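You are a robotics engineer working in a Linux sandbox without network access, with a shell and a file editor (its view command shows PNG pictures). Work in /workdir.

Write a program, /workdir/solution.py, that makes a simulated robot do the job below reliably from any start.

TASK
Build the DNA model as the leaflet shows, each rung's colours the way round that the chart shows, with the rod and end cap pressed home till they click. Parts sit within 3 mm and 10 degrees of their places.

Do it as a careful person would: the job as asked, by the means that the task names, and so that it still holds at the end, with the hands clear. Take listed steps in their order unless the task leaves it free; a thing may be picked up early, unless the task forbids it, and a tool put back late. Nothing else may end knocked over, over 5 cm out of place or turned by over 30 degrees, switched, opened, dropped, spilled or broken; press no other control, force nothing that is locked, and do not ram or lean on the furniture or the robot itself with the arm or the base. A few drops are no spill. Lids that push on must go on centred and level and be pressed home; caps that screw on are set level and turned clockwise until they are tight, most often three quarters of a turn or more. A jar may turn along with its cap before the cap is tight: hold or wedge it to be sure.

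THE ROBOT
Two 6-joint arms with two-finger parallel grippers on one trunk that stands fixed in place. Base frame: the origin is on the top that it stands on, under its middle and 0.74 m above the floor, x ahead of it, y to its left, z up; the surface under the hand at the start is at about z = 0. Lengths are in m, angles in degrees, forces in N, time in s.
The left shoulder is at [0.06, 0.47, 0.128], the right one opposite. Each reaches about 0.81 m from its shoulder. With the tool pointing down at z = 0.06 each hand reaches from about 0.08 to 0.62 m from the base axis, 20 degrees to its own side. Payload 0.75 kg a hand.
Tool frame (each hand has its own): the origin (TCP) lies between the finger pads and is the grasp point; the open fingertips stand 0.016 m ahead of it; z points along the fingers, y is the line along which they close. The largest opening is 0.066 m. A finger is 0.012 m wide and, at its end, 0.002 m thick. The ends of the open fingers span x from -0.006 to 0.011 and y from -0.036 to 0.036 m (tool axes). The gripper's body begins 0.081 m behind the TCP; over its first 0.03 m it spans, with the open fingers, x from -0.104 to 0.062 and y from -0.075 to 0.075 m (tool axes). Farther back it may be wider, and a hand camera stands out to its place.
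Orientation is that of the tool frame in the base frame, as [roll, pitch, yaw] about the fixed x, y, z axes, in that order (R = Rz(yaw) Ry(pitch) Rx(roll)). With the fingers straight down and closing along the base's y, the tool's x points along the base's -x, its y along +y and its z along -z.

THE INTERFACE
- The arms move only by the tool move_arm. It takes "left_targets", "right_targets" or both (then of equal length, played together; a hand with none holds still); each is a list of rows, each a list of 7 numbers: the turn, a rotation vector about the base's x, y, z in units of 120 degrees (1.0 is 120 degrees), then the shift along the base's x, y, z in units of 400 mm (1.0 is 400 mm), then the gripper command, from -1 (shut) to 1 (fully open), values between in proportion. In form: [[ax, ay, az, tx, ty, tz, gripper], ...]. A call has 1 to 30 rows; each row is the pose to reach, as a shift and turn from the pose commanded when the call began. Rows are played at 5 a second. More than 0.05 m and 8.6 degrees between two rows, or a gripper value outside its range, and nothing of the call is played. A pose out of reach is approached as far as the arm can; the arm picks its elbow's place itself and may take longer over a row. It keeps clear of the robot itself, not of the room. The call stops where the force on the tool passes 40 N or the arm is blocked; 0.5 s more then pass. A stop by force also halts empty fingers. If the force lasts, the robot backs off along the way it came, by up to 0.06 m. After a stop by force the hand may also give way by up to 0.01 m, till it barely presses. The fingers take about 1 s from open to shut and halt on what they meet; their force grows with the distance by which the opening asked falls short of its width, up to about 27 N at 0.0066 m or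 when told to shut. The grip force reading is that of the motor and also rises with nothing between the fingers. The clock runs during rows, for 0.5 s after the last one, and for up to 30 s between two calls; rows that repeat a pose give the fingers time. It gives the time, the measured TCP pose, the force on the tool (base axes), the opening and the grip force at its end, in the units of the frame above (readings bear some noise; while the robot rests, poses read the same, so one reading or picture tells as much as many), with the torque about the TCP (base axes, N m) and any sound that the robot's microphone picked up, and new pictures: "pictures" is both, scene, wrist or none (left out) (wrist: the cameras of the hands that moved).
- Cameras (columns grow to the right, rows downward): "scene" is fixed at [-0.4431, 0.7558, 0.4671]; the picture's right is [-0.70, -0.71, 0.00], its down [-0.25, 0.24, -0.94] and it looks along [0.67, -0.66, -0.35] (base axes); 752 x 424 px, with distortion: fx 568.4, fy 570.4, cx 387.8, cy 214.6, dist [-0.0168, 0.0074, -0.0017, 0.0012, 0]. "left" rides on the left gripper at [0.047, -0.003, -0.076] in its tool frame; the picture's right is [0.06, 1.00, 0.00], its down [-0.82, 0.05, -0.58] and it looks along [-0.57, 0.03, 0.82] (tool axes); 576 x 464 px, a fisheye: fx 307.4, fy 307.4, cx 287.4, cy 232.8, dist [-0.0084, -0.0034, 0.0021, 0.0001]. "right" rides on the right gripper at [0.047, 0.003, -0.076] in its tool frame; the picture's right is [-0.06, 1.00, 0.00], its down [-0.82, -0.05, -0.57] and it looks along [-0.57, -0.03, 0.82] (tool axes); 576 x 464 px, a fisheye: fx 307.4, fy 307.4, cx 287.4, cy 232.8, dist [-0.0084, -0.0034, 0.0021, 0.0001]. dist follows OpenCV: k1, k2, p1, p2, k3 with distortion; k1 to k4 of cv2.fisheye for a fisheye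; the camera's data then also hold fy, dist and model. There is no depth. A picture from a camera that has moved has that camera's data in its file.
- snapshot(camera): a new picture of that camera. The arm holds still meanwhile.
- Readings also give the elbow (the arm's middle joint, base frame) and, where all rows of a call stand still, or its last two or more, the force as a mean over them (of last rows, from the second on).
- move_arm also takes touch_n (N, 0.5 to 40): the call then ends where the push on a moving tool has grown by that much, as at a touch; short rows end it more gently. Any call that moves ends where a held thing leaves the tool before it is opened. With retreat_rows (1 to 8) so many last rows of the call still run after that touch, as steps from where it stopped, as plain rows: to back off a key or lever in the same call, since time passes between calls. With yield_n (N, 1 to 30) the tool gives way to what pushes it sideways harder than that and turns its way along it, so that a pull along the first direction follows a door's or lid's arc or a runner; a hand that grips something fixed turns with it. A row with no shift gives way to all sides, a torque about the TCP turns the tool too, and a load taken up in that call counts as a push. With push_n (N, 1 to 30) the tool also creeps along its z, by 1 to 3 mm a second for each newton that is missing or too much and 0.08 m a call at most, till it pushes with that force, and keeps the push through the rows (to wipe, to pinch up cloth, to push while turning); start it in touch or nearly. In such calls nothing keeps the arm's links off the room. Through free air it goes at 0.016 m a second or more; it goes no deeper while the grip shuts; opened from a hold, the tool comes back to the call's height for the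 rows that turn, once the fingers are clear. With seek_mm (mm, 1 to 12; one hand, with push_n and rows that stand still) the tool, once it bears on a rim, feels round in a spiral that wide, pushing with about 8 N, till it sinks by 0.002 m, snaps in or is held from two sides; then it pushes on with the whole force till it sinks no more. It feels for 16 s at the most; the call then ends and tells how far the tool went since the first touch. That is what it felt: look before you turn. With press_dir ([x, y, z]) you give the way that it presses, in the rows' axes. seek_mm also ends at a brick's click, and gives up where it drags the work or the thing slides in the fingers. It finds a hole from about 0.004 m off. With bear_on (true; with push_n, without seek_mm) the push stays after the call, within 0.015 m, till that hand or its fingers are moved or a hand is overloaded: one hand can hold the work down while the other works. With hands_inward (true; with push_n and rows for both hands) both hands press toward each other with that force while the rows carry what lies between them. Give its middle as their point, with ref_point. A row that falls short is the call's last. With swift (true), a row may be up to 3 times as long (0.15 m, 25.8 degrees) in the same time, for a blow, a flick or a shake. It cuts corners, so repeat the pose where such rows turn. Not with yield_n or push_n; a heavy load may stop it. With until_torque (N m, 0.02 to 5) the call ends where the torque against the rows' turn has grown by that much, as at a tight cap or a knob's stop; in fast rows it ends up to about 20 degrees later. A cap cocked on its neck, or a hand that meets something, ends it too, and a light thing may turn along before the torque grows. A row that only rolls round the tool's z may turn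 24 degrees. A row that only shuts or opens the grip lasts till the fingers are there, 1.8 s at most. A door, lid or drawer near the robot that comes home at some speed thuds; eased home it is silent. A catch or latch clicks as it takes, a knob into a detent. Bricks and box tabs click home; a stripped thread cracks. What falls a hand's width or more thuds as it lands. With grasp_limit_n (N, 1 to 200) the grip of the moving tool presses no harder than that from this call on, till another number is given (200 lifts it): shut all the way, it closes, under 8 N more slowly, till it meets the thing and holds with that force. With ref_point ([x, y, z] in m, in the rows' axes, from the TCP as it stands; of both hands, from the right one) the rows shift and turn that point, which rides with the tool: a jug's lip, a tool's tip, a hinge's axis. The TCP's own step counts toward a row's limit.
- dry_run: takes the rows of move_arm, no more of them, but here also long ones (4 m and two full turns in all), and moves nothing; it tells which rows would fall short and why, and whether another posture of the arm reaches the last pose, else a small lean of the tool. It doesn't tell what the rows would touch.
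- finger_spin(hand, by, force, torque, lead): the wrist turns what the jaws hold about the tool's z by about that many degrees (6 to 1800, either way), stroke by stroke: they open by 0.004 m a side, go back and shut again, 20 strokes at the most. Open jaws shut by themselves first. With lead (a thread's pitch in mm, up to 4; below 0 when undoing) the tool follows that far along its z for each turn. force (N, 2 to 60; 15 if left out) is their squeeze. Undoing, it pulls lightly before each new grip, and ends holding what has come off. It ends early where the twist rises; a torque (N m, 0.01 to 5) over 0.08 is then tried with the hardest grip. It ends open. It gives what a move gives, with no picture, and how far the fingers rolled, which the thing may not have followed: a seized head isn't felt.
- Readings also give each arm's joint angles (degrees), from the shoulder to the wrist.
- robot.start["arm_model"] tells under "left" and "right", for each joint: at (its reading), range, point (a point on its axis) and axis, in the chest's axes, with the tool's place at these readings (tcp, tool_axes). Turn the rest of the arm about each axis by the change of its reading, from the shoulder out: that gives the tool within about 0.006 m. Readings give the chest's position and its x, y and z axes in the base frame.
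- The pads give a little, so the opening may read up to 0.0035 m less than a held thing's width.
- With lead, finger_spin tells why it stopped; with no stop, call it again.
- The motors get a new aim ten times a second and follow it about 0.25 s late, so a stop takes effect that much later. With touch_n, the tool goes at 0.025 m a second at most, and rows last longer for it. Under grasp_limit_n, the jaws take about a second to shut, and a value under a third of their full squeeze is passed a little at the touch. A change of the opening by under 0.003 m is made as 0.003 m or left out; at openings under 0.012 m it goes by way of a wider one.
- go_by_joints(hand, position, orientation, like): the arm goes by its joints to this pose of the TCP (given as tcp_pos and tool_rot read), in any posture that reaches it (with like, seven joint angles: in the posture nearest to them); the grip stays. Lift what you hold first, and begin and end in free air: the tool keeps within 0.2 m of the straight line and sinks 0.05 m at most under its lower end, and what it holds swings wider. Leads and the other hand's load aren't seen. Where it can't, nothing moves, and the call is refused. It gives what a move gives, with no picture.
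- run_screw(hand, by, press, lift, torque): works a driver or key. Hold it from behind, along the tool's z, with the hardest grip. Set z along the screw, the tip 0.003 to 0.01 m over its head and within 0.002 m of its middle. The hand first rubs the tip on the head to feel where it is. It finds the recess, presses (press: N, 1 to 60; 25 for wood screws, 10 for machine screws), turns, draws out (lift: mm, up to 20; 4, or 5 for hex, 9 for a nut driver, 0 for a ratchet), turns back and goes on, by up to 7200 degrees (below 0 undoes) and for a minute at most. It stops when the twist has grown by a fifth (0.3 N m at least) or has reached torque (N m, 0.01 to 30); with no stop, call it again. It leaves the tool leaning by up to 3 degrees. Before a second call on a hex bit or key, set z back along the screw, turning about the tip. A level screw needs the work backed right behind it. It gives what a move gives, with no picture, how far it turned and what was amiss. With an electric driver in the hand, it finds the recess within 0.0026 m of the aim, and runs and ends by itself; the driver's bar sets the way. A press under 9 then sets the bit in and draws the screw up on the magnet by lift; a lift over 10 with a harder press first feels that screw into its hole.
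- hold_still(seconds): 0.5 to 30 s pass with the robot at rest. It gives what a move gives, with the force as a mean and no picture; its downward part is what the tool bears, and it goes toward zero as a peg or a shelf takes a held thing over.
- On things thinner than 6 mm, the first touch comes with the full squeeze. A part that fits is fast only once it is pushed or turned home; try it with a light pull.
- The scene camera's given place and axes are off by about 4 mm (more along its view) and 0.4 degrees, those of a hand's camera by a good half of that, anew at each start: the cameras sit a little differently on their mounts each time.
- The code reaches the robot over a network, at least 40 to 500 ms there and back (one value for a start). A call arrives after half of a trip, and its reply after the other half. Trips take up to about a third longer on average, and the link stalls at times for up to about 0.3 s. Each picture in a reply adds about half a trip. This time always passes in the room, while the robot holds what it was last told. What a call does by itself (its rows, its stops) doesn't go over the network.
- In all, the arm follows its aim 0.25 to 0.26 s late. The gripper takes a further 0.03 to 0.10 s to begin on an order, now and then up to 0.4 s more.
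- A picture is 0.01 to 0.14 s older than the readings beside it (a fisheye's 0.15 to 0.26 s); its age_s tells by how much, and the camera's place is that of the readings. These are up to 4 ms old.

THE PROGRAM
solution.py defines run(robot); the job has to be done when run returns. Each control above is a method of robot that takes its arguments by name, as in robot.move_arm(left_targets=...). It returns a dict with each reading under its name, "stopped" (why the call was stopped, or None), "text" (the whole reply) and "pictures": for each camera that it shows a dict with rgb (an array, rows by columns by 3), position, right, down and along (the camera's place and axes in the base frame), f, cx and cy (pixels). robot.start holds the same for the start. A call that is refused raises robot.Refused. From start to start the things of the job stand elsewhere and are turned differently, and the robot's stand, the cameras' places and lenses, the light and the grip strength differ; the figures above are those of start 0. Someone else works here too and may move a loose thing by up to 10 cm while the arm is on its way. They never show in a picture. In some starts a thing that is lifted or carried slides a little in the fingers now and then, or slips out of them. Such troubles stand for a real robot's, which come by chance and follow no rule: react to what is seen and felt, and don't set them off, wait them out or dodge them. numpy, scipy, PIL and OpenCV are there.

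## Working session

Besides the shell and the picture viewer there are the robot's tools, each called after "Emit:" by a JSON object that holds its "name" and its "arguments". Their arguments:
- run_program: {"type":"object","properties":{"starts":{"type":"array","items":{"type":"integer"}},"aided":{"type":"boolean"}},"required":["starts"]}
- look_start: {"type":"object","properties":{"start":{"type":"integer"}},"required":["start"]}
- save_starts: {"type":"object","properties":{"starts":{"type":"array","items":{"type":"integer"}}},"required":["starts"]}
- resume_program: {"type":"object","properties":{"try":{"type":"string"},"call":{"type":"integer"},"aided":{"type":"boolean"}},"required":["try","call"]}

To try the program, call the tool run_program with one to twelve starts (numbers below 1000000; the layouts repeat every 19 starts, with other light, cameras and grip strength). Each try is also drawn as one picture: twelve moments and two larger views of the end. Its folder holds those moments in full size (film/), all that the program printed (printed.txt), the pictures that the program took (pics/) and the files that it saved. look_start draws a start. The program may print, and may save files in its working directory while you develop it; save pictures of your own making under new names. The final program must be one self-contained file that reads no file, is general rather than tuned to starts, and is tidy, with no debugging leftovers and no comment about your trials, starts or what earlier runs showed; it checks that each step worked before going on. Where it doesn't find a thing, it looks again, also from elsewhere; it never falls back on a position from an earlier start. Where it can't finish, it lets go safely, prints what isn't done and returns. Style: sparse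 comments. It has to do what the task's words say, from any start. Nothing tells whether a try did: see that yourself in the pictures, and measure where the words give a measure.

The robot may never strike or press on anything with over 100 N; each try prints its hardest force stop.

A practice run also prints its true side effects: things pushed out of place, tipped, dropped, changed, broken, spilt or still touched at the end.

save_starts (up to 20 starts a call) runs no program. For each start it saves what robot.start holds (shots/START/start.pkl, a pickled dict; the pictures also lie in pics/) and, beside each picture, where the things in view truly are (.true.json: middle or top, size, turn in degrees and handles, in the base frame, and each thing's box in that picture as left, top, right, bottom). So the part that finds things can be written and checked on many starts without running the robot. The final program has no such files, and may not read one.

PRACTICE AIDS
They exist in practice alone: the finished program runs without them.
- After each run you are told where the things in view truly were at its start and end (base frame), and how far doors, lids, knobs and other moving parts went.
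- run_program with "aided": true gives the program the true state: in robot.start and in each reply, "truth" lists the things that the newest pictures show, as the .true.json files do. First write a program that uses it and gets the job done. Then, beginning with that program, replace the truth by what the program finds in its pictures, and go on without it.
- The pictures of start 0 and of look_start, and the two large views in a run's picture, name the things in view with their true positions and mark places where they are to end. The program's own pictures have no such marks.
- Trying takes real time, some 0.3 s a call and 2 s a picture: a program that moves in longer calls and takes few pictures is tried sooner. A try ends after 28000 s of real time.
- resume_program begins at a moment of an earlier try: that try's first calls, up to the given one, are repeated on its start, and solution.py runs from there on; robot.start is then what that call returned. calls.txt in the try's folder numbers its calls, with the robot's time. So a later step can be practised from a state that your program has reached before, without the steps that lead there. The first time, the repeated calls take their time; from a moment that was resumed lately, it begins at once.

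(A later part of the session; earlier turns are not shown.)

View /tmp/a.png

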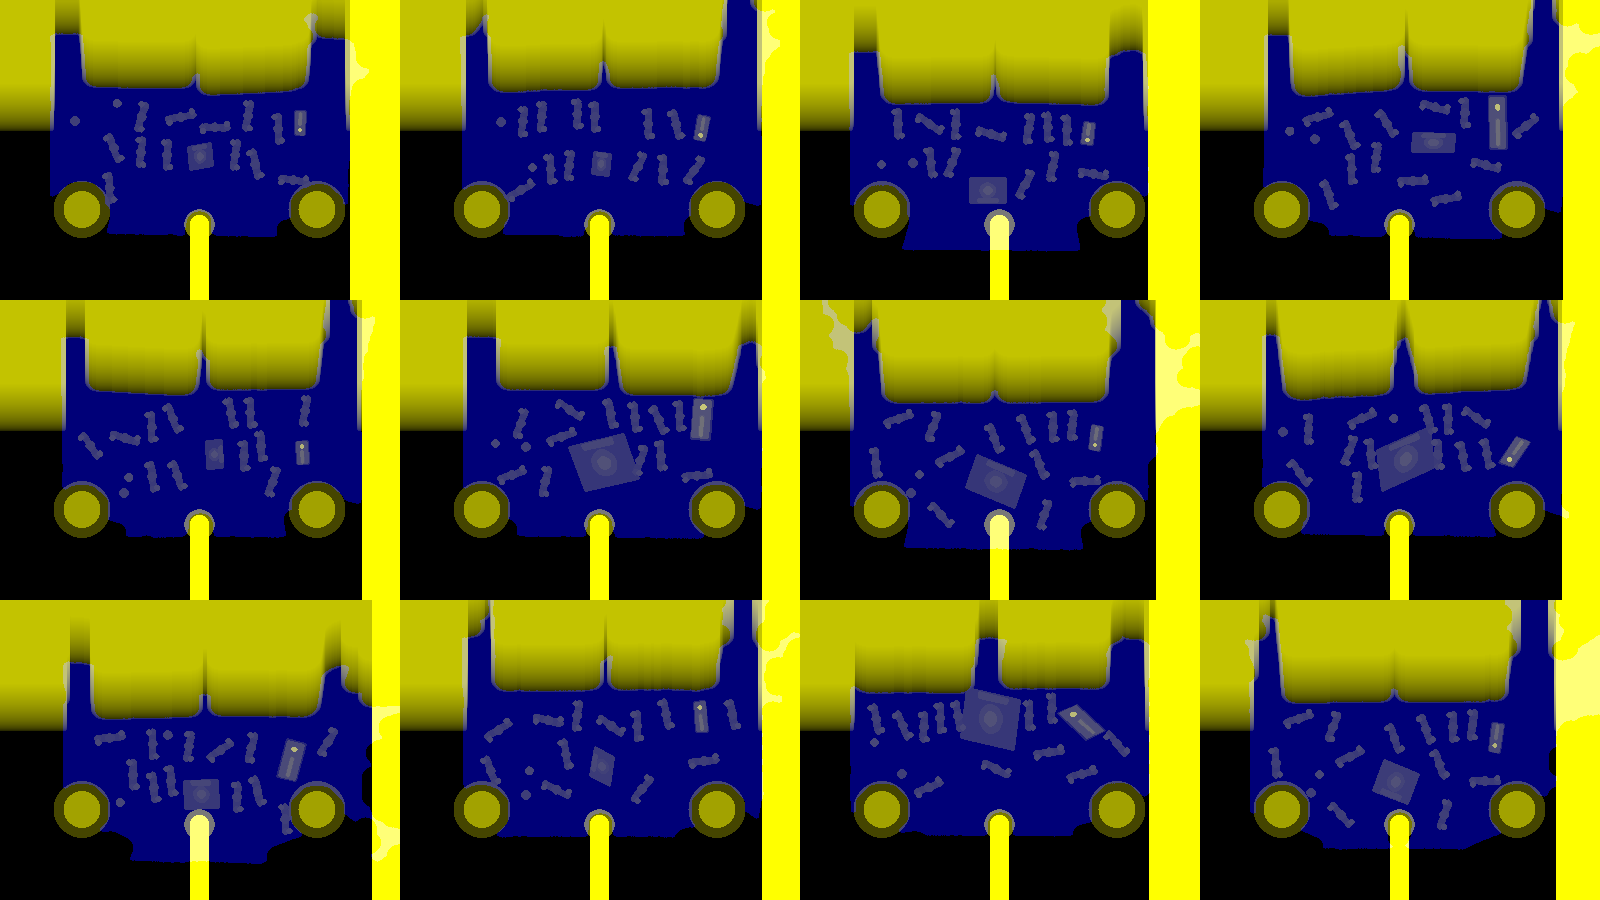

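```bash
cd /workdir; ls; ls src dev; wc -l src/*.py; cat dev/build.sh; cat src/a_geom.py
```

```text
dev
pics
runs
shots
solution.py
src
start0
dev:
arm1.py
ba0.py
ba1.py
base0.py
build.sh
cam.py
exp1.py
exp2.py
kfit.py
kin.py
rec.py
sol.py
t_cal.py
t_spot.py
util.py
vis.py

src:
a_geom.py
b_parts.py
c_vision.py
d_calib.py
e_room.py
  177 src/a_geom.py
  132 src/b_parts.py
  224 src/c_vision.py
  141 src/d_calib.py
  128 src/e_room.py
  802 total
#!/bin/bash
cd /workdir; cat src/[a-z]_*.py > dev/sol.py
"""Builds the DNA model: name plate, rod, spacer, twelve rungs and end cap."""
import cv2
import numpy as np
from scipy import ndimage
from scipy.spatial.transform import Rotation

MM, DEG = 1e-3, np.pi / 180
SIDES = {'left': 1, 'right': -1}


class Trouble(Exception):
    """A step did not work."""


# ---------------------------------------------------------------- poses and kinematics

def rx(a):
    c, s = np.cos(a), np.sin(a)
    return np.array([[1, 0, 0], [0, c, -s], [0, s, c]])


def ry(a):
    c, s = np.cos(a), np.sin(a)
    return np.array([[c, 0, s], [0, 1, 0], [-s, 0, c]])


def rz(a):
    c, s = np.cos(a), np.sin(a)
    return np.array([[c, -s, 0], [s, c, 0], [0, 0, 1]])


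def pose(R=np.eye(3), p=(0, 0, 0)):
    T = np.eye(4)
    T[:3, :3], T[:3, 3] = R, p
    return T


def shift(x=0., y=0., z=0.):
    return pose(p=(x, y, z))


def turn(a):
    return pose(rz(a))


def inv(T):
    return pose(T[:3, :3].T, -T[:3, :3].T @ T[:3, 3])


def twist(x):
    return pose(cv2.Rodrigues(np.array(x[3:], float))[0], x[:3])


def untwist(T):
    return np.r_[T[:3, 3], Rotation.from_matrix(T[:3, :3]).as_rotvec()]


def move(T, P):
    return np.asarray(P) @ T[:3, :3].T + T[:3, 3]


def norm(v):
    return np.linalg.norm(v, axis=-1)


def unit(v):
    return v / np.maximum(norm(v), 1e-12)[..., None]


def wrap(a, period=2 * np.pi):
    return (a + period / 2) % period - period / 2


def yaw(T):
    return np.arctan2(T[1, 0], T[0, 0])


def tilt(T):
    return np.arccos(min(T[2, 2], 1))


def level(T):
    return pose(rz(yaw(T)), T[:3, 3])


def apart(A, B):
    return norm(A[:3, 3] - B[:3, 3]), np.arccos(np.clip(((A[:3, :3] * B[:3, :3]).sum() - 1) / 2, -1, 1))


def between(A, B, f):
    R = Rotation.from_rotvec(untwist(B @ inv(A))[3:] * f).as_matrix()
    return pose(R @ A[:3, :3], A[:3, 3] + f * (B[:3, 3] - A[:3, 3]))


def hand(heading, pitch, p, camera_up=True):
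    """Tool pose that points along the heading and so far below level, closing level."""
    R = rz(heading) @ ry(pitch + np.pi / 2)
    return pose(R @ rz(np.pi) if camera_up else R, p)


UPPER_ARM, FOREARM, WRIST = np.array([.05955, 0, .3]), .3, .1997
Q_LOW = np.array([-165, -95, 20, -160, 14, -162]) * DEG
Q_HIGH = np.array([165, 66, 168, 160, 121, 162]) * DEG


def shoulder(side):
    return np.array([.06, .47 * SIDES[side], .128])


def chain(side, q):
    """Joint places, joint axes and tool pose."""
    R1 = rz(q[0])
    R2 = R1 @ ry(q[1])
    R3 = R2 @ ry(q[2])
    R5 = R3 @ rz(q[3]) @ ry(q[4])
    top = shoulder(side)
    elbow = top + R2 @ UPPER_ARM
    wrist = elbow + R3[:, 2] * FOREARM
    places = np.array([top, top, elbow, wrist, wrist, wrist])
    axes = np.array([R1[:, 2], R2[:, 1], R3[:, 1], R3[:, 2], R5[:, 1], R5[:, 2]])
    return places, axes, pose(R5 @ rz(q[5]), wrist + R5[:, 2] * WRIST)


def fk(side, q):
    return chain(side, q)[2]


def ik(side, T):
    """Elbow-up joint angles; a pose beyond reach gives a stretched elbow."""
    w = T[:3, 3] - T[:3, 2] * WRIST - shoulder(side)
    upper, crank = norm(UPPER_ARM), np.arctan2(UPPER_ARM[0], UPPER_ARM[2])
    bend = np.arccos(np.clip((w @ w - upper ** 2 - FOREARM ** 2) / (2 * upper * FOREARM), -1, 1))
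    q0, q2 = np.arctan2(w[1], w[0]), bend + crank
    q1 = np.arctan2(norm(w[:2]), w[2]) - np.arctan2(FOREARM * np.sin(bend), upper + FOREARM * np.cos(bend)) - crank
    M = (rz(q0) @ ry(q1 + q2)).T @ T[:3, :3]
    return np.array([q0, q1, q2, np.arctan2(M[1, 2], M[0, 2]), np.arccos(np.clip(M[2, 2], -1, 1)),
                     np.arctan2(M[2, 1], -M[2, 0])])


def leeway(q):
    return np.minimum(q - Q_LOW, Q_HIGH - q).min()


def gravity(side, q):
    """Rough torque of the arm's own weight on each joint."""
    places, axes, T = chain(side, q)
    centres = np.array([(places[1] + places[2]) / 2, (places[2] + places[3]) / 2, move(T, (-.01, 0, -.12))])
    weights = np.array([8., 7, 8]) * (np.arange(3) >= np.array([0, 0, 1, 2, 2, 2])[:, None])
    arm = weights @ centres - weights.sum(1)[:, None] * places
    return axes[:, 1] * arm[:, 0] - axes[:, 0] * arm[:, 1]


class Geometry:
    """Where tool and camera truly are for given readings: joint offsets, sag and the camera's mount."""

    def __init__(self, side, mount):
        self.side, self.nominal = side, mount
        self.guess = np.r_[[0] * 6, 0, .05 * DEG, .25 * DEG, .5 * DEG, [0] * 6]
        self.spread = np.r_[np.array([1, 1, 1, 3, 2, 3, .1, .2, .5, .6]) * DEG, 2 * MM, 2 * MM, 4 * MM, [.3 * DEG] * 3]
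        self.x = self.guess.copy()

    def error(self, q, x):
        return x[:6] + np.r_[0, x[6:10], 0] * gravity(self.side, q)

    def mount(self):
        return self.nominal @ twist(self.x[10:])

    def tool(self, q):
        return fk(self.side, q + self.error(q, self.x))

    def camera(self, q, change=0):
        x = self.x + change
        return fk(self.side, q + self.error(q, x)) @ self.nominal @ twist(x[10:])

    def solve(self, T):
        true = ik(self.side, T)
        return true - self.error(true - self.x[:6], self.x)
```

```bash
cd /workdir; cat src/b_parts.py; cat src/c_vision.py
```

```text
# ---------------------------------------------------------------- the parts

# The chart, lowest rung first: its kind, and where its red or yellow end points on the foot.
CHART = [('red', 0), ('red', 216), ('yellow', 72), ('yellow', 288), ('yellow', 324), ('red', 180),
         ('yellow', 216), ('red', 72), ('red', 108), ('yellow', 144), ('yellow', 0), ('red', 36)]
PAIRS = {'red': 'green', 'yellow': 'blue'}

# Colours relative to the table's.
TINT = dict(red=(.88, .24, .25), green=(.22, .58, .33), blue=(.22, .36, .95), yellow=(1.08, .87, .15),
            hub=(.62, .64, .78), hole=(.1, .1, .12), white=(1.1, 1.1, 1.2), dark=(.26, .27, .32),
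            foot=(.32, .46, .63), orange=(1, .44, .14), steel=(.85, .86, 1), wood=(.85, .62, .42),
            slab=(.6, .43, .28), card=(1.1, 1.1, 1.25))


def solids(*items):
    """Boxes (two corners), upright cylinders (radius, bottom, top) and balls (centre, radius), given in mm."""
    return [(form, np.array(size) * MM, tint) for form, size, tint in items]


def rung_shape(kind):
    shape = solids(('cylinder', (14, 0, 16), 'hub'), ('cylinder', (5.3, 16, 16.01), 'hole'))
    for s, tint in ((1, kind), (-1, PAIRS[kind])):
        lo, hi = sorted((s * 11, s * 44))
        shape += solids(('box', (lo, -8.8, 1, hi, 8.8, 13.3), tint), ('ball', (s * 50, 0, 8, 8), 'white'),
                        ('ball', (s * 47.55, s * 15.5, 16, 6.9), 'dark'))
    return shape


SHAPES = dict(
    red=rung_shape('red'), yellow=rung_shape('yellow'),
    foot=solids(('box', (-75, -55, 0, 75, 55, 10), 'foot'), ('cylinder', (30.7, 10, 18.5), 'foot'),
                ('cylinder', (14, 18.5, 30), 'foot'), ('cylinder', (4.2, 30, 30.01), 'hole'),
                ('box', (-40, -52.3, 10, 40, -41.5, 21), 'foot'), ('box', (-37, -48.8, 21, 37, -44.3, 21.01), 'hole')),
    spacer=solids(('cylinder', (14, 0, 16), 'dark'), ('cylinder', (5.3, 16, 16.01), 'hole')),
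    cap=solids(('cylinder', (12, 0, 22), 'orange')),
    holder=solids(('box', (-75, -30, 0, 75, 30, 5), 'slab'), ('box', (-70, -25, 5, 70, 25, 26.3), 'wood'),
                  ('box', (-65, -4, 26.3, 9, 4, 34), 'wood')),
    plate=solids(('box', (-35, -1.5, 0, 35, 1.5, 34), 'card')),
    rod=solids(('cylinder', (5, 0, 243), 'steel')))
LOOSE = ('red', 'yellow', 'spacer', 'cap')
IN_HOLDER = dict(plate=shift(-28 * MM, 0, 26 * MM), rod=shift(45 * MM, 0, 8 * MM))
ON_FOOT = dict(plate=shift(0, -46.5 * MM, 10 * MM), rod=shift(z=12 * MM), spacer=turn(-36 * DEG) @ shift(z=30 * MM),
               cap=shift(z=238 * MM))
FIRST_RUNG, RISE, ROD_LENGTH = 46 * MM, 16 * MM, 243 * MM


class Thing:
    def __init__(self, kind, T):
        self.kind, self.T, self.shape = kind, T, SHAPES[kind]

    @property
    def p(self):
        return self.T[:3, 3]


def hit(form, size, eye, rays):
    """Distance along each ray to a solid, and how much the face that it meets is lit from above."""
    with np.errstate(all='ignore'):
        if form == 'ball':
            w = eye - size[:3]
            b = rays @ w
            near = -b - np.sqrt(b * b - w @ w + size[3] ** 2)
            return np.where(near > 0, near, np.inf), np.full(len(rays), .6)
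        if form == 'box':
            a, b = (size[:3] - eye) / rays, (size[3:] - eye) / rays
            enter = np.minimum(a, b)
            near, far, flat = enter.max(1), np.maximum(a, b).min(1), enter.argmax(1) == 2
        else:
            A, B = (rays[:, :2] ** 2).sum(1), rays[:, :2] @ eye[:2]
            root = np.sqrt(B * B - A * (eye[:2] @ eye[:2] - size[0] ** 2))
            a, b = (size[1] - eye[2]) / rays[:, 2], (size[2] - eye[2]) / rays[:, 2]
            near = np.maximum((-B - root) / A, np.minimum(a, b))
            far = np.minimum((-B + root) / A, np.maximum(a, b))
            flat = np.minimum(a, b) > (-B - root) / A
        return np.where((near <= far) & (near > 0), near, np.inf), (flat & (rays[:, 2] < 0)) * 1.


def cast(things, eye, rays):
    """Depth and expected colour along rays from one point."""
    depth, colour = np.full(len(rays), np.inf), np.ones((len(rays), 3))
    for thing in things:
        w = thing.p - eye
        some = np.flatnonzero(w @ w - (rays @ w) ** 2 < (.25 if thing.kind == 'rod' else .1) ** 2)
        if not len(some):
            continue
        own_eye, own_rays = -w @ thing.T[:3, :3], rays[some] @ thing.T[:3, :3]
        for form, size, tint in thing.shape:
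            t, lit = hit(form, size, own_eye, own_rays)
            front = t < depth[some]
            depth[some[front]] = t[front]
            colour[some[front]] = np.array(TINT[tint]) * (.6 + .4 * lit[front, None])
    return depth, colour


def outline(shape, eye):
    """Points on the edges of a shape as seen from the eye, with their directions."""
    points, ways = [], []
    X, Y, Z = np.eye(3)

    def line(a, b):
        n = int(min(norm(b - a) / (2.5 * MM), 36))
        points.append(a + (b - a) * ((np.arange(n) + .5) / max(n, 1))[:, None])
        ways.append(np.tile(unit(b - a), (n, 1)))

    def ring(centre, u, v, radius, n):
        a = np.arange(n)[:, None] * 2 * np.pi / n
        points.append(centre + radius * (u * np.cos(a) + v * np.sin(a)))
        ways.append(v * np.cos(a) - u * np.sin(a))

    for form, size, tint in shape:
        if tint == 'white':
            continue
        if form == 'ball':
            w = eye - size[:3]
            k, u = size[3] ** 2 / (w @ w), unit(np.cross(w, (.1, .2, 1)))
            ring(size[:3] + k * w, u, unit(np.cross(w, u)), size[3] * np.sqrt(1 - k), 20)
        elif form == 'cylinder':
            for z in size[2:] if tint == 'hole' else size[1:]:
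                ring(z * Z, X, Y, size[0], 20 if size[0] < 8 * MM else 36)
            for s in (1, -1):
                a = np.arctan2(eye[1], eye[0]) + s * np.arccos(min(1, size[0] / norm(eye[:2])))
                p = size[0] * (X * np.cos(a) + Y * np.sin(a))
                line(p + size[1] * Z, p + size[2] * Z)
        else:
            corners = size.reshape(2, 3)
            for i, j, k in np.ndindex(3, 2, 2):
                a = corners[np.roll((0, j, k), i), range(3)]
                if tint != 'hole' or a[2] == size[5]:
                    line(a, a + np.eye(3)[i] * (size[i + 3] - size[i]))
    return np.vstack(points), np.vstack(ways)


# ---------------------------------------------------------------- pictures

# Corners of one finger's hull, y from its inner face.
FINGER = np.array([(s * x, y, z) for s in (1, -1) for x, y, z in (
    (5.3, 0, 16), (5.3, 2, 16), (23, 20, -34), (29, 1, -52), (31, 20, -56), (24, 2, -90), (24, 20, -90))]) * MM
FINGER[:, 0] += 2.6 * MM
CIRCLE = np.array([(np.cos(a), np.sin(a), 0) for a in np.arange(16) * np.pi / 8])


def picture_pose(picture):
    u, _, v = np.linalg.svd(np.array([picture['right'], picture['down'], picture['along']]).T)
    return pose(u @ v, picture['position'])


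class View:
    """A hand camera's picture with its place."""

    def __init__(self, picture, geometry, opening):
        self.geometry, self.opening = geometry, opening
        self.q = ik(geometry.side, picture_pose(picture) @ inv(geometry.nominal))
        self.play = np.zeros(6)
        self.focal = np.array([picture['f'], picture['fy']])
        self.centre, self.lens = np.array([picture['cx'], picture['cy']]), np.array(picture['dist'])
        self.rgb = picture['rgb'].astype(np.float32)
        self.linear = (self.rgb / 255) ** 2.2
        self.prepare()

    def prepare(self):
        self.T = self.geometry.camera(self.q) @ twist(self.play)
        self.free = self.open_area()
        self.table = self.table_colour()
        self.masks = self.colour_masks()

    @property
    def eye(self):
        return self.T[:3, 3]

    def stretch(self, t):
        return np.polyval(np.r_[self.lens[3::-1], 1], t * t)

    def pixel(self, Q):
        r = np.maximum(norm(Q[..., :2]), 1e-12)
        t = np.arctan2(r, Q[..., 2])
        return self.centre + self.focal * Q[..., :2] * (t * self.stretch(t) / r)[..., None]

    def project(self, P):
        return self.pixel(move(inv(self.T), P))

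    def ray(self, uv):
        x = (np.asarray(uv, float) - self.centre) / self.focal
        t = r = np.maximum(norm(x), 1e-9)
        for _ in range(3):
            t = r / self.stretch(t)
        return np.concatenate([x * (np.sin(t) / r)[..., None], np.cos(t)[..., None]], -1) @ self.T[:3, :3].T

    def on_level(self, uv, z):
        d = self.ray(uv)
        return self.eye + d * ((z - self.eye[2]) / np.minimum(d[..., 2], -1e-3))[..., None]

    @staticmethod
    def sample(image, uv):
        grid = np.asarray(uv, np.float32).reshape(-1, uv.shape[-2], 2)
        return cv2.remap(image, grid, None, cv2.INTER_LINEAR).reshape(uv.shape[:-1] + image.shape[2:])

    def shows(self, P):
        return self.sample(self.free, self.project(P)) > .99

    def open_area(self):
        """The part of the picture that the fingers leave free."""
        rows, cols = np.indices(self.rgb.shape[:2])
        fingers = np.zeros(rows.shape, np.uint8)
        f = np.linspace(0, 1, 12)[:, None, None, None]
        for s in (1, -1):
            Q = move(inv(self.geometry.mount()), (FINGER + (0, self.opening / 2, 0)) * (1, s, 1))
            uv = self.pixel(Q[:, None] * f + Q * (1 - f)).reshape(-1, 2)
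            cv2.fillConvexPoly(fingers, cv2.convexHull(np.round(uv).astype(np.int32)), 1)
        free = (fingers == 0) & (np.hypot(cols - self.centre[0], rows - self.centre[1]) < 328) & (rows < 440)
        return cv2.erode(free.astype(np.float32), np.ones((7, 7)), borderValue=0)

    def table_colour(self):
        uv = np.mgrid[4:self.rgb.shape[1]:8, 4:self.rgb.shape[0]:8].reshape(2, -1).T
        uv = uv[self.free[uv[:, 1], uv[:, 0]] > 0]
        P, colours = self.on_level(uv, 0), self.rgb[uv[:, 1], uv[:, 0]]
        inside = (np.abs(P[:, 0] - .24) < .19) & (np.abs(P[:, 1]) < .55)
        colours = colours[inside] if inside.sum() > 60 else colours
        return np.median(colours[colours[:, 1] >= np.percentile(colours[:, 1], 40)], 0)

    def colour_masks(self):
        soft = cv2.GaussianBlur(self.rgb, (0, 0), .8) / (self.table * np.float32([.97, 1, 1.12]))
        h, s, v = cv2.split(cv2.cvtColor(soft, cv2.COLOR_RGB2HSV))
        found = dict(red=(s > .28) & ((h < 12) | (h > 340)), green=(s > .2) & (h > 105) & (h < 160),
                     blue=(s > .28) & (h > 213) & (h < 245), yellow=(s > .42) & (h > 39) & (h < 60),
                     foot=(s > .14) & (h > 185) & (h < 213) & (v < .85), dark=(v < .58) & (s < .22),
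                     orange=(s > .36) & (h > 13) & (h < 28), wood=(s > .3) & (h > 26) & (h < 38),
                     bare=(s > .08) & (s < .26) & (h > 36) & (h < 62) & (v > .55))
        return {name: mask.astype(np.uint8) * (self.free > 0) for name, mask in found.items()}

    def share(self, colour, P):
        """How many of the points in sight have a colour; None where most are out of sight."""
        seen = self.shows(P)
        return self.sample(self.masks[colour], self.project(P))[seen].mean() if seen.mean() > .6 else None

    def blobs(self, colour, z, least, most):
        """Whole patches of a colour within a range of areas (square mm): outline at height z and middle pixel."""
        inner = cv2.erode(self.free, np.ones((3, 3)))
        for contour in cv2.findContours(self.masks[colour], cv2.RETR_EXTERNAL, cv2.CHAIN_APPROX_NONE)[0]:
            uv, moments = contour[:, 0], cv2.moments(cv2.convexHull(contour))
            if moments['m00'] > 25 and inner[uv[:, 1], uv[:, 0]].mean() > .9:
                rim = self.on_level(uv, z)[:, :2].astype(np.float32)
                if least < cv2.contourArea(cv2.convexHull(rim)) / MM ** 2 < most:
                    yield rim, np.array([moments['m10'], moments['m01']]) / moments['m00']

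    def spot(self):
        """Loose parts on the table, roughly placed, each with points of it and their pixels."""
        found = []
        for kind, other in PAIRS.items():
            ends = [[uv for _, uv in self.blobs(c, 9 * MM, 230, 1300)] for c in (kind, other)]
            for pair in (np.array([u, v]) for u in ends[0] for v in ends[1]):
                A, B = self.on_level(pair, 9 * MM)
                T = pose(rz(np.arctan2(*(A - B)[1::-1])), (A + B) / 2 * (1, 1, 0))
                if 46 * MM < norm(A - B) < 66 * MM and self.has_beads(T, norm(A - B) / (56 * MM)):
                    found.append((Thing(kind, T), np.array([(28, 0, 9), (-28, 0, 9)]) * MM, pair))
        for kind, colour, z, least, most in (('spacer', 'dark', 8, 500, 1250), ('cap', 'orange', 11, 330, 1150)):
            for rim, uv in self.blobs(colour, z * MM, least, most):
                p, (width, length) = self.on_level(uv, z * MM), np.sort(cv2.minAreaRect(rim)[1])
                solid = cv2.contourArea(rim) > .85 * cv2.contourArea(cv2.convexHull(rim))
                alone = (self.share('bare', p + CIRCLE * (length / 2 + 6 * MM)) or 0) > .5
                if solid and alone and width > 20 * MM and length < 1.8 * width:
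                    found.append((Thing(kind, shift(*p[:2])), np.array([(0, 0, z * MM)]), uv[None]))
        return [f for f in found if -.1 < f[0].p[0] < .62 and abs(f[0].p[1]) < .65]

    def has_beads(self, T, scale):
        """Tells a real rung from a printed one or a chance pair by its hole and dark beads."""
        beads = (move(T, np.array([s * 47.5 * scale, s * 15.5 * scale, 16]) * MM + 3 * MM * CIRCLE) for s in (1, -1))
        shares = [share for share in (self.share('dark', bead) for bead in beads) if share is not None]
        return min(shares, default=0) > .25 and (self.share('dark', move(T, (0, 0, .014) + .004 * CIRCLE)) or 0) > .1

    def lacks(self, thing):
        """Whether a loose part's place is in plain sight and the part is not there."""
        marks = {'spacer': [('dark', 0)], 'cap': [('orange', 0)]}.get(thing.kind) or [(thing.kind, 28), (PAIRS[thing.kind], -28)]
        spots = [(colour, move(thing.T, np.array([x, 0, 11]) * MM + 6 * MM * CIRCLE)) for colour, x in marks]
        return any((self.share('bare', P) or 0) > .6 for _, P in spots)

    def edges(self, thing, scene, reach):
        """Matches a thing's outline: its points, their normals and pixels in the picture, weights, number sought."""
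        P, ways = outline(thing.shape, move(inv(thing.T), self.eye))
        W = move(thing.T, P)
        uv = self.project(W)
        t = unit(self.project(move(thing.T, P + 1e-4 * ways)) - uv)
        n = t[:, ::-1] * (1, -1)
        rays = self.ray(uv + np.array([0, 1.2, -1.2, 2.8, -2.8])[:, None, None] * n).reshape(-1, 3)
        depth, colour = cast(scene, self.eye, rays)
        colour = colour.reshape(5, -1, 3)
        step = (colour[1] - colour[2]) * self.table
        size = norm(step)
        good = (depth[:len(P)] > norm(W - self.eye) - 1.2 * MM) & (size > .07 * norm(self.table)) & self.shows(W)
        good &= norm(colour[1] - colour[3]) + norm(colour[2] - colour[4]) < .05
        P, uv, t, n, step, size = (a[good] for a in (P, uv, t, n, step, size))
        if not len(P):
            return P, n, uv, size, 0

        def profile(image, s):
            across = uv[:, None] + n[:, None] * s[..., None]
            return sum(self.sample(image, across + k * t[:, None]) for k in (-1, 0, 1)) / 3

        s = np.arange(-reach - 1.5, reach + 1.6, .5)
        values = profile(self.rgb, s)
        slope, s = values[:, 4:] - values[:, :-4], s[2:-2]
        g = np.einsum('nsc,nc->ns', slope, unit(step))
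        g *= np.clip(g / (norm(slope) + 1e-6), 0, 1) ** 2
        peaks = (g[:, 1:-1] >= g[:, :-2]) & (g[:, 1:-1] >= g[:, 2:])
        score = np.minimum(g[:, 1:-1], .6 * size[:, None]) * (1 - .5 * (s[1:-1] / reach) ** 2) * peaks
        best = score.argmax(1) + 1
        a, b, c = (g[np.arange(len(P)), best + k] for k in (-1, 0, 1))
        offset = s[best] + np.clip(.25 * (a - c) / np.minimum(a - 2 * b + c, -1e-6), -.5, .5)
        # Blur acts on light, not on pixel values: the edge lies where the light is halfway.
        light = profile(self.linear, offset[:, None] + np.linspace(-2.5, 2.5, 11))
        light -= light[:, :2].mean(1, keepdims=True)
        span = light[:, -2:].mean(1)
        risen = np.einsum('nsc,nc->n', light[:, 1:-1], span) / 9 / (norm(span) ** 2 + 1e-9)
        offset += np.clip((.5 - risen) * 4.5, -1, 1)
        found = uv + n * offset[:, None]
        good = (score.max(1) > 0) & (b > np.maximum(.15 * size, 3)) & (self.sample(self.free, found) > .5)
        return P[good], n[good], found[good], np.clip(b / 25, .3, 1)[good], len(P)

    def misfit(self, T, P, n, found):
        """Pixel errors of points on a thing at T, and their slopes for a small motion in the camera's frame."""
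        Q = move(inv(self.T) @ T, P)
        uv = self.pixel(Q)
        g = ((self.pixel(Q + 1e-6 * np.eye(3)[:, None]) - uv) * n).sum(-1).T / 1e-6
        return ((uv - found) * n).sum(1), np.c_[g, np.cross(Q, g)]


def carry_over(T):
    """Turns a small motion in a thing's frame into one in the frame that T is given in."""
    R = T[:3, :3]
    return np.block([[R, np.cross(T[:3, 3], R.T).T], [np.zeros((3, 3)), R]])


def put(group, T):
    """Moves things as one body so that the first comes to T."""
    motion = T @ inv(group[0].T)
    for thing in group:
        thing.T = motion @ thing.T


def fit(views, group, scene, spread, reaches=(10, 7, 4, 2.5, 2)):
    """Moves things as one body onto their outlines. Gives the share of edges that match, and their number."""
    lead, start, scene = group[0], group[0].T, [t for t in scene if t not in group] + group
    prior = np.diag(np.asarray(spread, float) ** -2)
    for reach in reaches:
        links = [(v, t, *v.edges(t, scene, reach)) for v in views for t in group if t.kind != 'rod' or t is lead]
        for _ in range(4):
            H, b, matched = prior.copy(), prior @ untwist(inv(start) @ lead.T), 0
            for view, thing, P, n, found, weight, _ in links:
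                r, J = view.misfit(thing.T, P, n, found)
                J = J @ carry_over(inv(view.T) @ lead.T)
                weight = weight / (1 + (r / (.2 * reach + .3)) ** 2)
                H, b = H + J.T @ (J * weight[:, None]), b + J.T @ (weight * r)
                matched += int((np.abs(r) < 1.2).sum())
            put(group, lead.T @ twist(-np.linalg.solve(H, b)))
    return matched / max(sum(link[-1] for link in links), 1), matched
```

```bash
cd /workdir; cat src/d_calib.py; cat src/e_room.py
```

```text
# ---------------------------------------------------------------- self-calibration

PLAY = np.r_[[.3 * MM] * 3, [.08 * DEG] * 3]


def adjust(links, softness, steps=3):
    """Fits the arms' geometry and the things' places on the table to matched points in many views."""
    views, things = (list(dict.fromkeys(link[k] for link in links)) for k in (0, 1))
    geometries = list(dict.fromkeys(view.geometry for view in views))
    sizes = [16] * len(geometries) + [6] * len(views) + [3] * len(things)
    slots = dict(zip(geometries + views + things, np.split(np.arange(sum(sizes)), np.cumsum(sizes))))
    prior = np.concatenate([g.spread for g in geometries] + [PLAY] * len(views) + [(.1, .1, 1)] * len(things)) ** -2
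    for _ in range(steps):
        state = np.concatenate([g.x - g.guess for g in geometries] + [v.play for v in views] + [np.zeros(3 * len(things))])
        H, b = np.diag(prior), prior * state
        slopes = {}
        for view in views:
            C = view.geometry.camera(view.q)
            slopes[view] = np.array([untwist(inv(view.geometry.camera(view.q, d)) @ C) for d in np.eye(16) * 1e-5]).T / 1e-5
        for view, thing, P, n, found, weight in links:
            r, J = view.misfit(thing.T, P, n, found)
            J = np.c_[J @ slopes[view], -J, J @ carry_over(inv(view.T) @ thing.T)[:, (0, 1, 5)]]
            weight = weight / (1 + (r / softness) ** 2)
            at = np.r_[slots[view.geometry], slots[view], slots[thing]]
            H[np.ix_(at, at)] += J.T @ (J * weight[:, None])
            b[at] += J.T @ (weight * r)
        x = -np.linalg.solve(H, b)
        for geometry in geometries:
            geometry.x = geometry.x + x[slots[geometry]]
        for view in views:
            view.play = view.play + x[slots[view]]
            view.T = view.geometry.camera(view.q) @ twist(view.play)
        for thing in things:
            dx, dy, da = x[slots[thing]]
            thing.T = thing.T @ pose(rz(da), (dx, dy, 0))


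def alike(a, b, distance, angle=15 * DEG):
    """Whether two sightings may be one thing."""
    turned = abs(wrap(yaw(a.T) - yaw(b.T), 2 * np.pi if a.kind in PAIRS else np.pi))
    return a.kind == b.kind and norm(a.p - b.p) < distance and (turned < angle or a.kind in ('spacer', 'cap'))


def pair_up(new, known, motions, distance):
    """Of several motions takes the one that lays most new things on known ones, and gives those pairs."""
    best, best_score = {}, 0
    for M, cost in motions:
        pairs, score = {}, -cost
        for thing in new:
            moved = Thing(thing.kind, M @ thing.T)
            near = [k for k in known if alike(moved, k, distance)]
            if near:
                pairs[thing] = min(near, key=lambda k: norm(k.p - moved.p))
                score += 1 - .5 * norm(pairs[thing].p - moved.p) / distance
        if score > best_score:
            best, best_score = pairs, score
    return best


def chart_one_side(views):
    """Strings one arm's views together by the things that they share."""
    things, links = [], []
    for view in views:
        view.prepare()
        sightings = view.spot()
        new = [s[0] for s in sightings]
        steps = [k.p - t.p for t in new for k in things if alike(t, k, .05)] + [np.zeros(3)]
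        pairs = pair_up(new, things, [(shift(*d), norm(d) / .07) for d in steps], .022)
        for thing, P, uv in sightings:
            if thing not in pairs:
                things.append(thing)
            weight = np.full(2 * len(P), .3 if thing.kind in PAIRS else .03)
            links.append((view, pairs.get(thing, thing), P.repeat(2, 0), np.tile(np.eye(2), (len(P), 1)), uv.repeat(2, 0), weight))
        for softness in (20, 4) if links else ():
            adjust(links, softness, 2)
    return links


def find_mount(views):
    """Places a camera on its hand by the corners of the open fingertips."""
    view, geometry = views[0], views[0].geometry
    light = np.max([v.linear[..., 1] / (v.table[1] / 255) ** 2.2 for v in views], 0)
    tips = move(inv(geometry.nominal), [(8 * MM, s * view.opening / 2, 16 * MM) for s in (-1, 1)])
    corners = []
    for s, guess in zip((-1, 1), view.pixel(tips)):
        grid = guess + np.mgrid[-24:24:.25, -24:24:.25].transpose(1, 2, 0)
        patch = view.sample(light, grid)
        dark = grid[patch < np.percentile(patch, (3, 60)).mean()]
        reach = dark @ (-s * .6, -.8)
        corners.append(dark[reach > reach.max() - .3].mean(0))
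    x = np.zeros(3)
    for _ in range(4):
        error = (view.pixel(tips - x) - corners).ravel()
        slope = np.array([(view.pixel(tips - x - d) - corners).ravel() - error for d in np.eye(3) * 1e-5]).T / 1e-5
        x -= np.linalg.lstsq(slope, error, rcond=None)[0]
    if np.abs(error).max() < 1.5 and norm(x) < 12 * MM:
        geometry.guess[10:13] = geometry.x[10:13] = x
        geometry.spread[10:13] = .5 * MM


def calibrate_roughly(views):
    """Finds both arms' geometry from where the parts appear in the survey pictures. Gives the parts."""
    left, right = (chart_one_side([v for v in views if v.geometry.side == side]) for side in SIDES)
    if not left or not right:
        raise Trouble('no parts in sight')

    def swing(side, a):
        return shift(*shoulder(side)) @ turn(a) @ shift(*-shoulder(side))

    angles = np.arange(-6, 6.1, 1.5) * DEG
    motions = [(swing('left', -a) @ swing('right', b), np.hypot(a, b) * 5) for a in angles for b in angles]
    pairs = pair_up(*(list(dict.fromkeys(link[1] for link in links)) for links in (right, left)), motions, .02)
    links = left + [(view, pairs.get(thing, thing), *rest) for view, thing, *rest in right]
    for softness in (40, 10, 3):
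        adjust(links, softness)
    things = []
    for _, thing, *_ in links:
        if not any(alike(thing, other, .02) for other in things):
            things.append(thing)
    for view in views:
        view.prepare()
    return things


def calibrate_finely(views, things):
    for reach in (5, 3, 2):
        links = []
        for view in views:
            for thing in things:
                if thing.kind in (*PAIRS, 'foot') and norm(thing.p - view.eye) < .48 and view.shows(move(thing.T, SPAN)).any():
                    *match, sought = view.edges(thing, things, reach)
                    r = view.misfit(thing.T, *match[:3])[0]
                    if (np.abs(r) < .6 * reach).sum() > max(.5 * sought, 12):
                        links.append((view, thing, *match[:3], match[3] * min(1, 30 / len(r)) ** .5))
        adjust(links, .15 * reach + .3)
    print('calibration', len(links), np.median(np.abs(np.concatenate([l[0].misfit(l[1].T, *l[2:5])[0] for l in links])))) #dbg


SPAN = np.array([(-40, 0, 10), (0, 0, 10), (40, 0, 10)]) * MM


# ---------------------------------------------------------------- the map of the table

CELL, CORNER, CELLS = 4 * MM, np.array([-.3, -.8]), (300, 400)
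GRID = np.dstack([*(np.indices(CELLS) * CELL + CORNER[:, None, None]), np.zeros(CELLS)])

# How far a fit may shift and turn a thing from where it is expected, in its own axes.
UNSURE = np.r_[10 * MM, 10 * MM, .3 * MM, .1 * DEG, .1 * DEG, 10 * DEG]
STANDING = np.r_[10 * MM, 10 * MM, 1 * MM, .1 * DEG, .1 * DEG, 10 * DEG]


def cell(P):
    index = np.clip(np.rint((P[..., :2] - CORNER) / CELL).astype(int), 0, np.array(CELLS) - 1)
    return index[..., 0], index[..., 1]


def disc(radius):
    return cv2.getStructuringElement(cv2.MORPH_ELLIPSE, (2 * round(radius / CELL) + 1,) * 2)


def mosaic(views, colour, z):
    """Seen from above: how often each cell shows a colour at height z, and whether it was in sight."""
    total, weight = np.zeros(CELLS), np.zeros(CELLS)
    for view in views:
        P = GRID + (0, 0, z)
        uv = view.project(P)
        w = unit(view.eye - P)[..., 2] ** 8
        total += w * view.sample(view.masks[colour], uv)
        weight += w * view.sample(view.free, uv)
    return total / (weight + 1e-9), weight > .01


def relief(things):
    heights, tops = np.zeros(CELLS, np.float32), []
    for thing in things:
        for form, size, _ in thing.shape:
            if form == 'box':
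                P = size.reshape(2, 3)[np.array(list(np.ndindex(2, 2, 2))), range(3)]
            elif form == 'ball':
                P = size[:3] + size[3] * (CIRCLE + (0, 0, 1))
            else:
                P = np.vstack([size[0] * CIRCLE + (0, 0, z) for z in size[1:]])
            tops.append(move(thing.T, P))
    for P in sorted(tops, key=lambda P: P[:, 2].max()):
        cv2.fillConvexPoly(heights, cv2.convexHull(np.array(cell(P), np.int32).T[:, ::-1].copy()), float(P[:, 2].max()))
    return heights


class Room:
    """What is known of the table and the things on it."""

    def __init__(self):
        self.things, self.model, self.stored = [], [], []
        self.table, self.fixed = np.ones(CELLS, bool), np.zeros(CELLS, np.float32)

    def of(self, *kinds):
        return [t for t in self.things if t.kind in kinds and t not in self.model]

    def find_ground(self, views):
        """Finds the bare table, and from it the boards that lean behind it and the wall."""
        x, y = GRID[..., 0], GRID[..., 1]
        share, seen = mosaic(views, 'bare', 0)
        bare = cv2.morphologyEx((share > .5).astype(np.uint8), cv2.MORPH_OPEN, disc(8 * MM))
        bare[(x < .38) & (cv2.dilate(relief(self.things), disc(12 * MM)) > 0)] = 1
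        bare = cv2.morphologyEx(bare, cv2.MORPH_CLOSE, disc(40 * MM))
        labels = ndimage.label(bare)[0]
        self.table = ndimage.binary_fill_holes(labels == np.bincount(labels[labels > 0]).argmax())
        edge = ndimage.minimum_filter1d(np.where(~self.table & (x > .38), x, 1).min(0), 7)
        self.fixed = np.clip(1.4 * (x - edge + CELL), 0, .27).astype(np.float32)
        self.fixed[y < np.median(np.where(self.table, y, 0).min(1)[(x[:, 0] > .2) & (x[:, 0] < .45)]) - CELL] = 1
        mast = np.hypot(np.maximum(x, 0), y)
        bases = np.hypot(x - .06, np.abs(y) - .47)
        for where, height in ((bases < .11, .02), (bases < .07, .17), (np.hypot(x, y) < .057, .08), (mast < .035, 1)):
            self.fixed[where] = np.maximum(self.fixed[where], height)

    def heights(self, margin, skip=()):
        return cv2.dilate(np.maximum(self.fixed, relief(t for t in self.things if t not in skip)), disc(margin))

    def locate(self, kind, views):
        """Finds the foot or the holder by its colour, and carries along what stands in it."""
        colour, z, half, group = dict(foot=('foot', 8 * MM, (75 * MM, 55 * MM), self.model),
                                      holder=('wood', 18 * MM, (73 * MM, 28 * MM), self.stored))[kind]
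        (own, _), (bare, _) = mosaic(views, colour, z), mosaic(views, 'bare', z)
        own, bare = (own * self.table).astype(np.float32), bare.astype(np.float32)
        offsets, best = np.mgrid[-28:29, -28:29].transpose(1, 2, 0) * CELL, (0, None)
        for a in np.arange(0, 180, 3) * DEG:
            beyond = (np.abs(offsets @ rz(a)[:2, :2]) - half).max(-1)
            inside, around = np.float32(beyond < 0), np.float32((beyond >= 0) & (beyond < 12 * MM))
            score = (cv2.filter2D(own, -1, inside - around) + cv2.filter2D(bare, -1, .3 * around - inside)) / inside.sum()
            if score.max() > best[0]:
                best = score.max(), pose(rz(a), GRID[np.unravel_index(score.argmax(), CELLS)])
        print('locate', kind, round(float(best[0]), 2)) #dbg
        if best[0] < .4:
            return False
        if not group:
            group += [Thing(kind, np.eye(4))] + [Thing(k, T) for k, T in IN_HOLDER.items() if kind == 'holder']
            self.things += group
        near = sorted(views, key=lambda v: norm(v.eye - best[1][:3, 3]) + 1 - v.shows(move(best[1], SPAN)).mean())[:3]
        trials = []
        for a in (0, np.pi):
            put(group, best[1] @ turn(a))
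            trials.append((*fit(near, group, self.things, UNSURE, (8, 5, 3, 2)), group[0].T))
        share, _, T = max(trials, key=lambda trial: trial[0])
        print('  ways', [t[:2] for t in trials]) #dbg
        put(group, pose(rz(yaw(T)), T[:3, 3] * (1, 1, 0)))
        return share > .5

    def hidden(self, view, P):
        return (cast(self.model + self.stored, view.eye, unit(P - view.eye))[0] < norm(P - view.eye)).any()

    def update(self, view):
        """Forgets loose parts that have gone, and notes those that are new or have moved."""
        self.things = [t for t in self.things if t in self.model or t.kind not in LOOSE or t.p[2] > .01
                       or norm(t.p - view.eye) > .45 or not view.lacks(t)]
        for thing, _, _ in view.spot():
            if not self.table[cell(thing.p)] or norm(thing.p - view.eye) > .48 or self.hidden(view, move(thing.T, SPAN / 3)):
                continue
            if any(alike(thing, known, 5 * MM, 5 * DEG) for known in self.things):
                continue
            same = [t for t in self.of(*LOOSE) if t.p[2] < .01 and norm(t.p - thing.p) < 22 * MM]
            share, count = fit([view], [thing], [t for t in self.things if t not in same], UNSURE, (6, 3, 2))
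            if share > .6 and count > 20:
                print('new' if not same else 'moved', thing.kind, thing.p.round(3), round(share, 2), count) #dbg
                if same and same[0].kind == thing.kind:
                    same[0].T = thing.T
                else:
                    self.things = [t for t in self.things if t not in same] + [thing]
```

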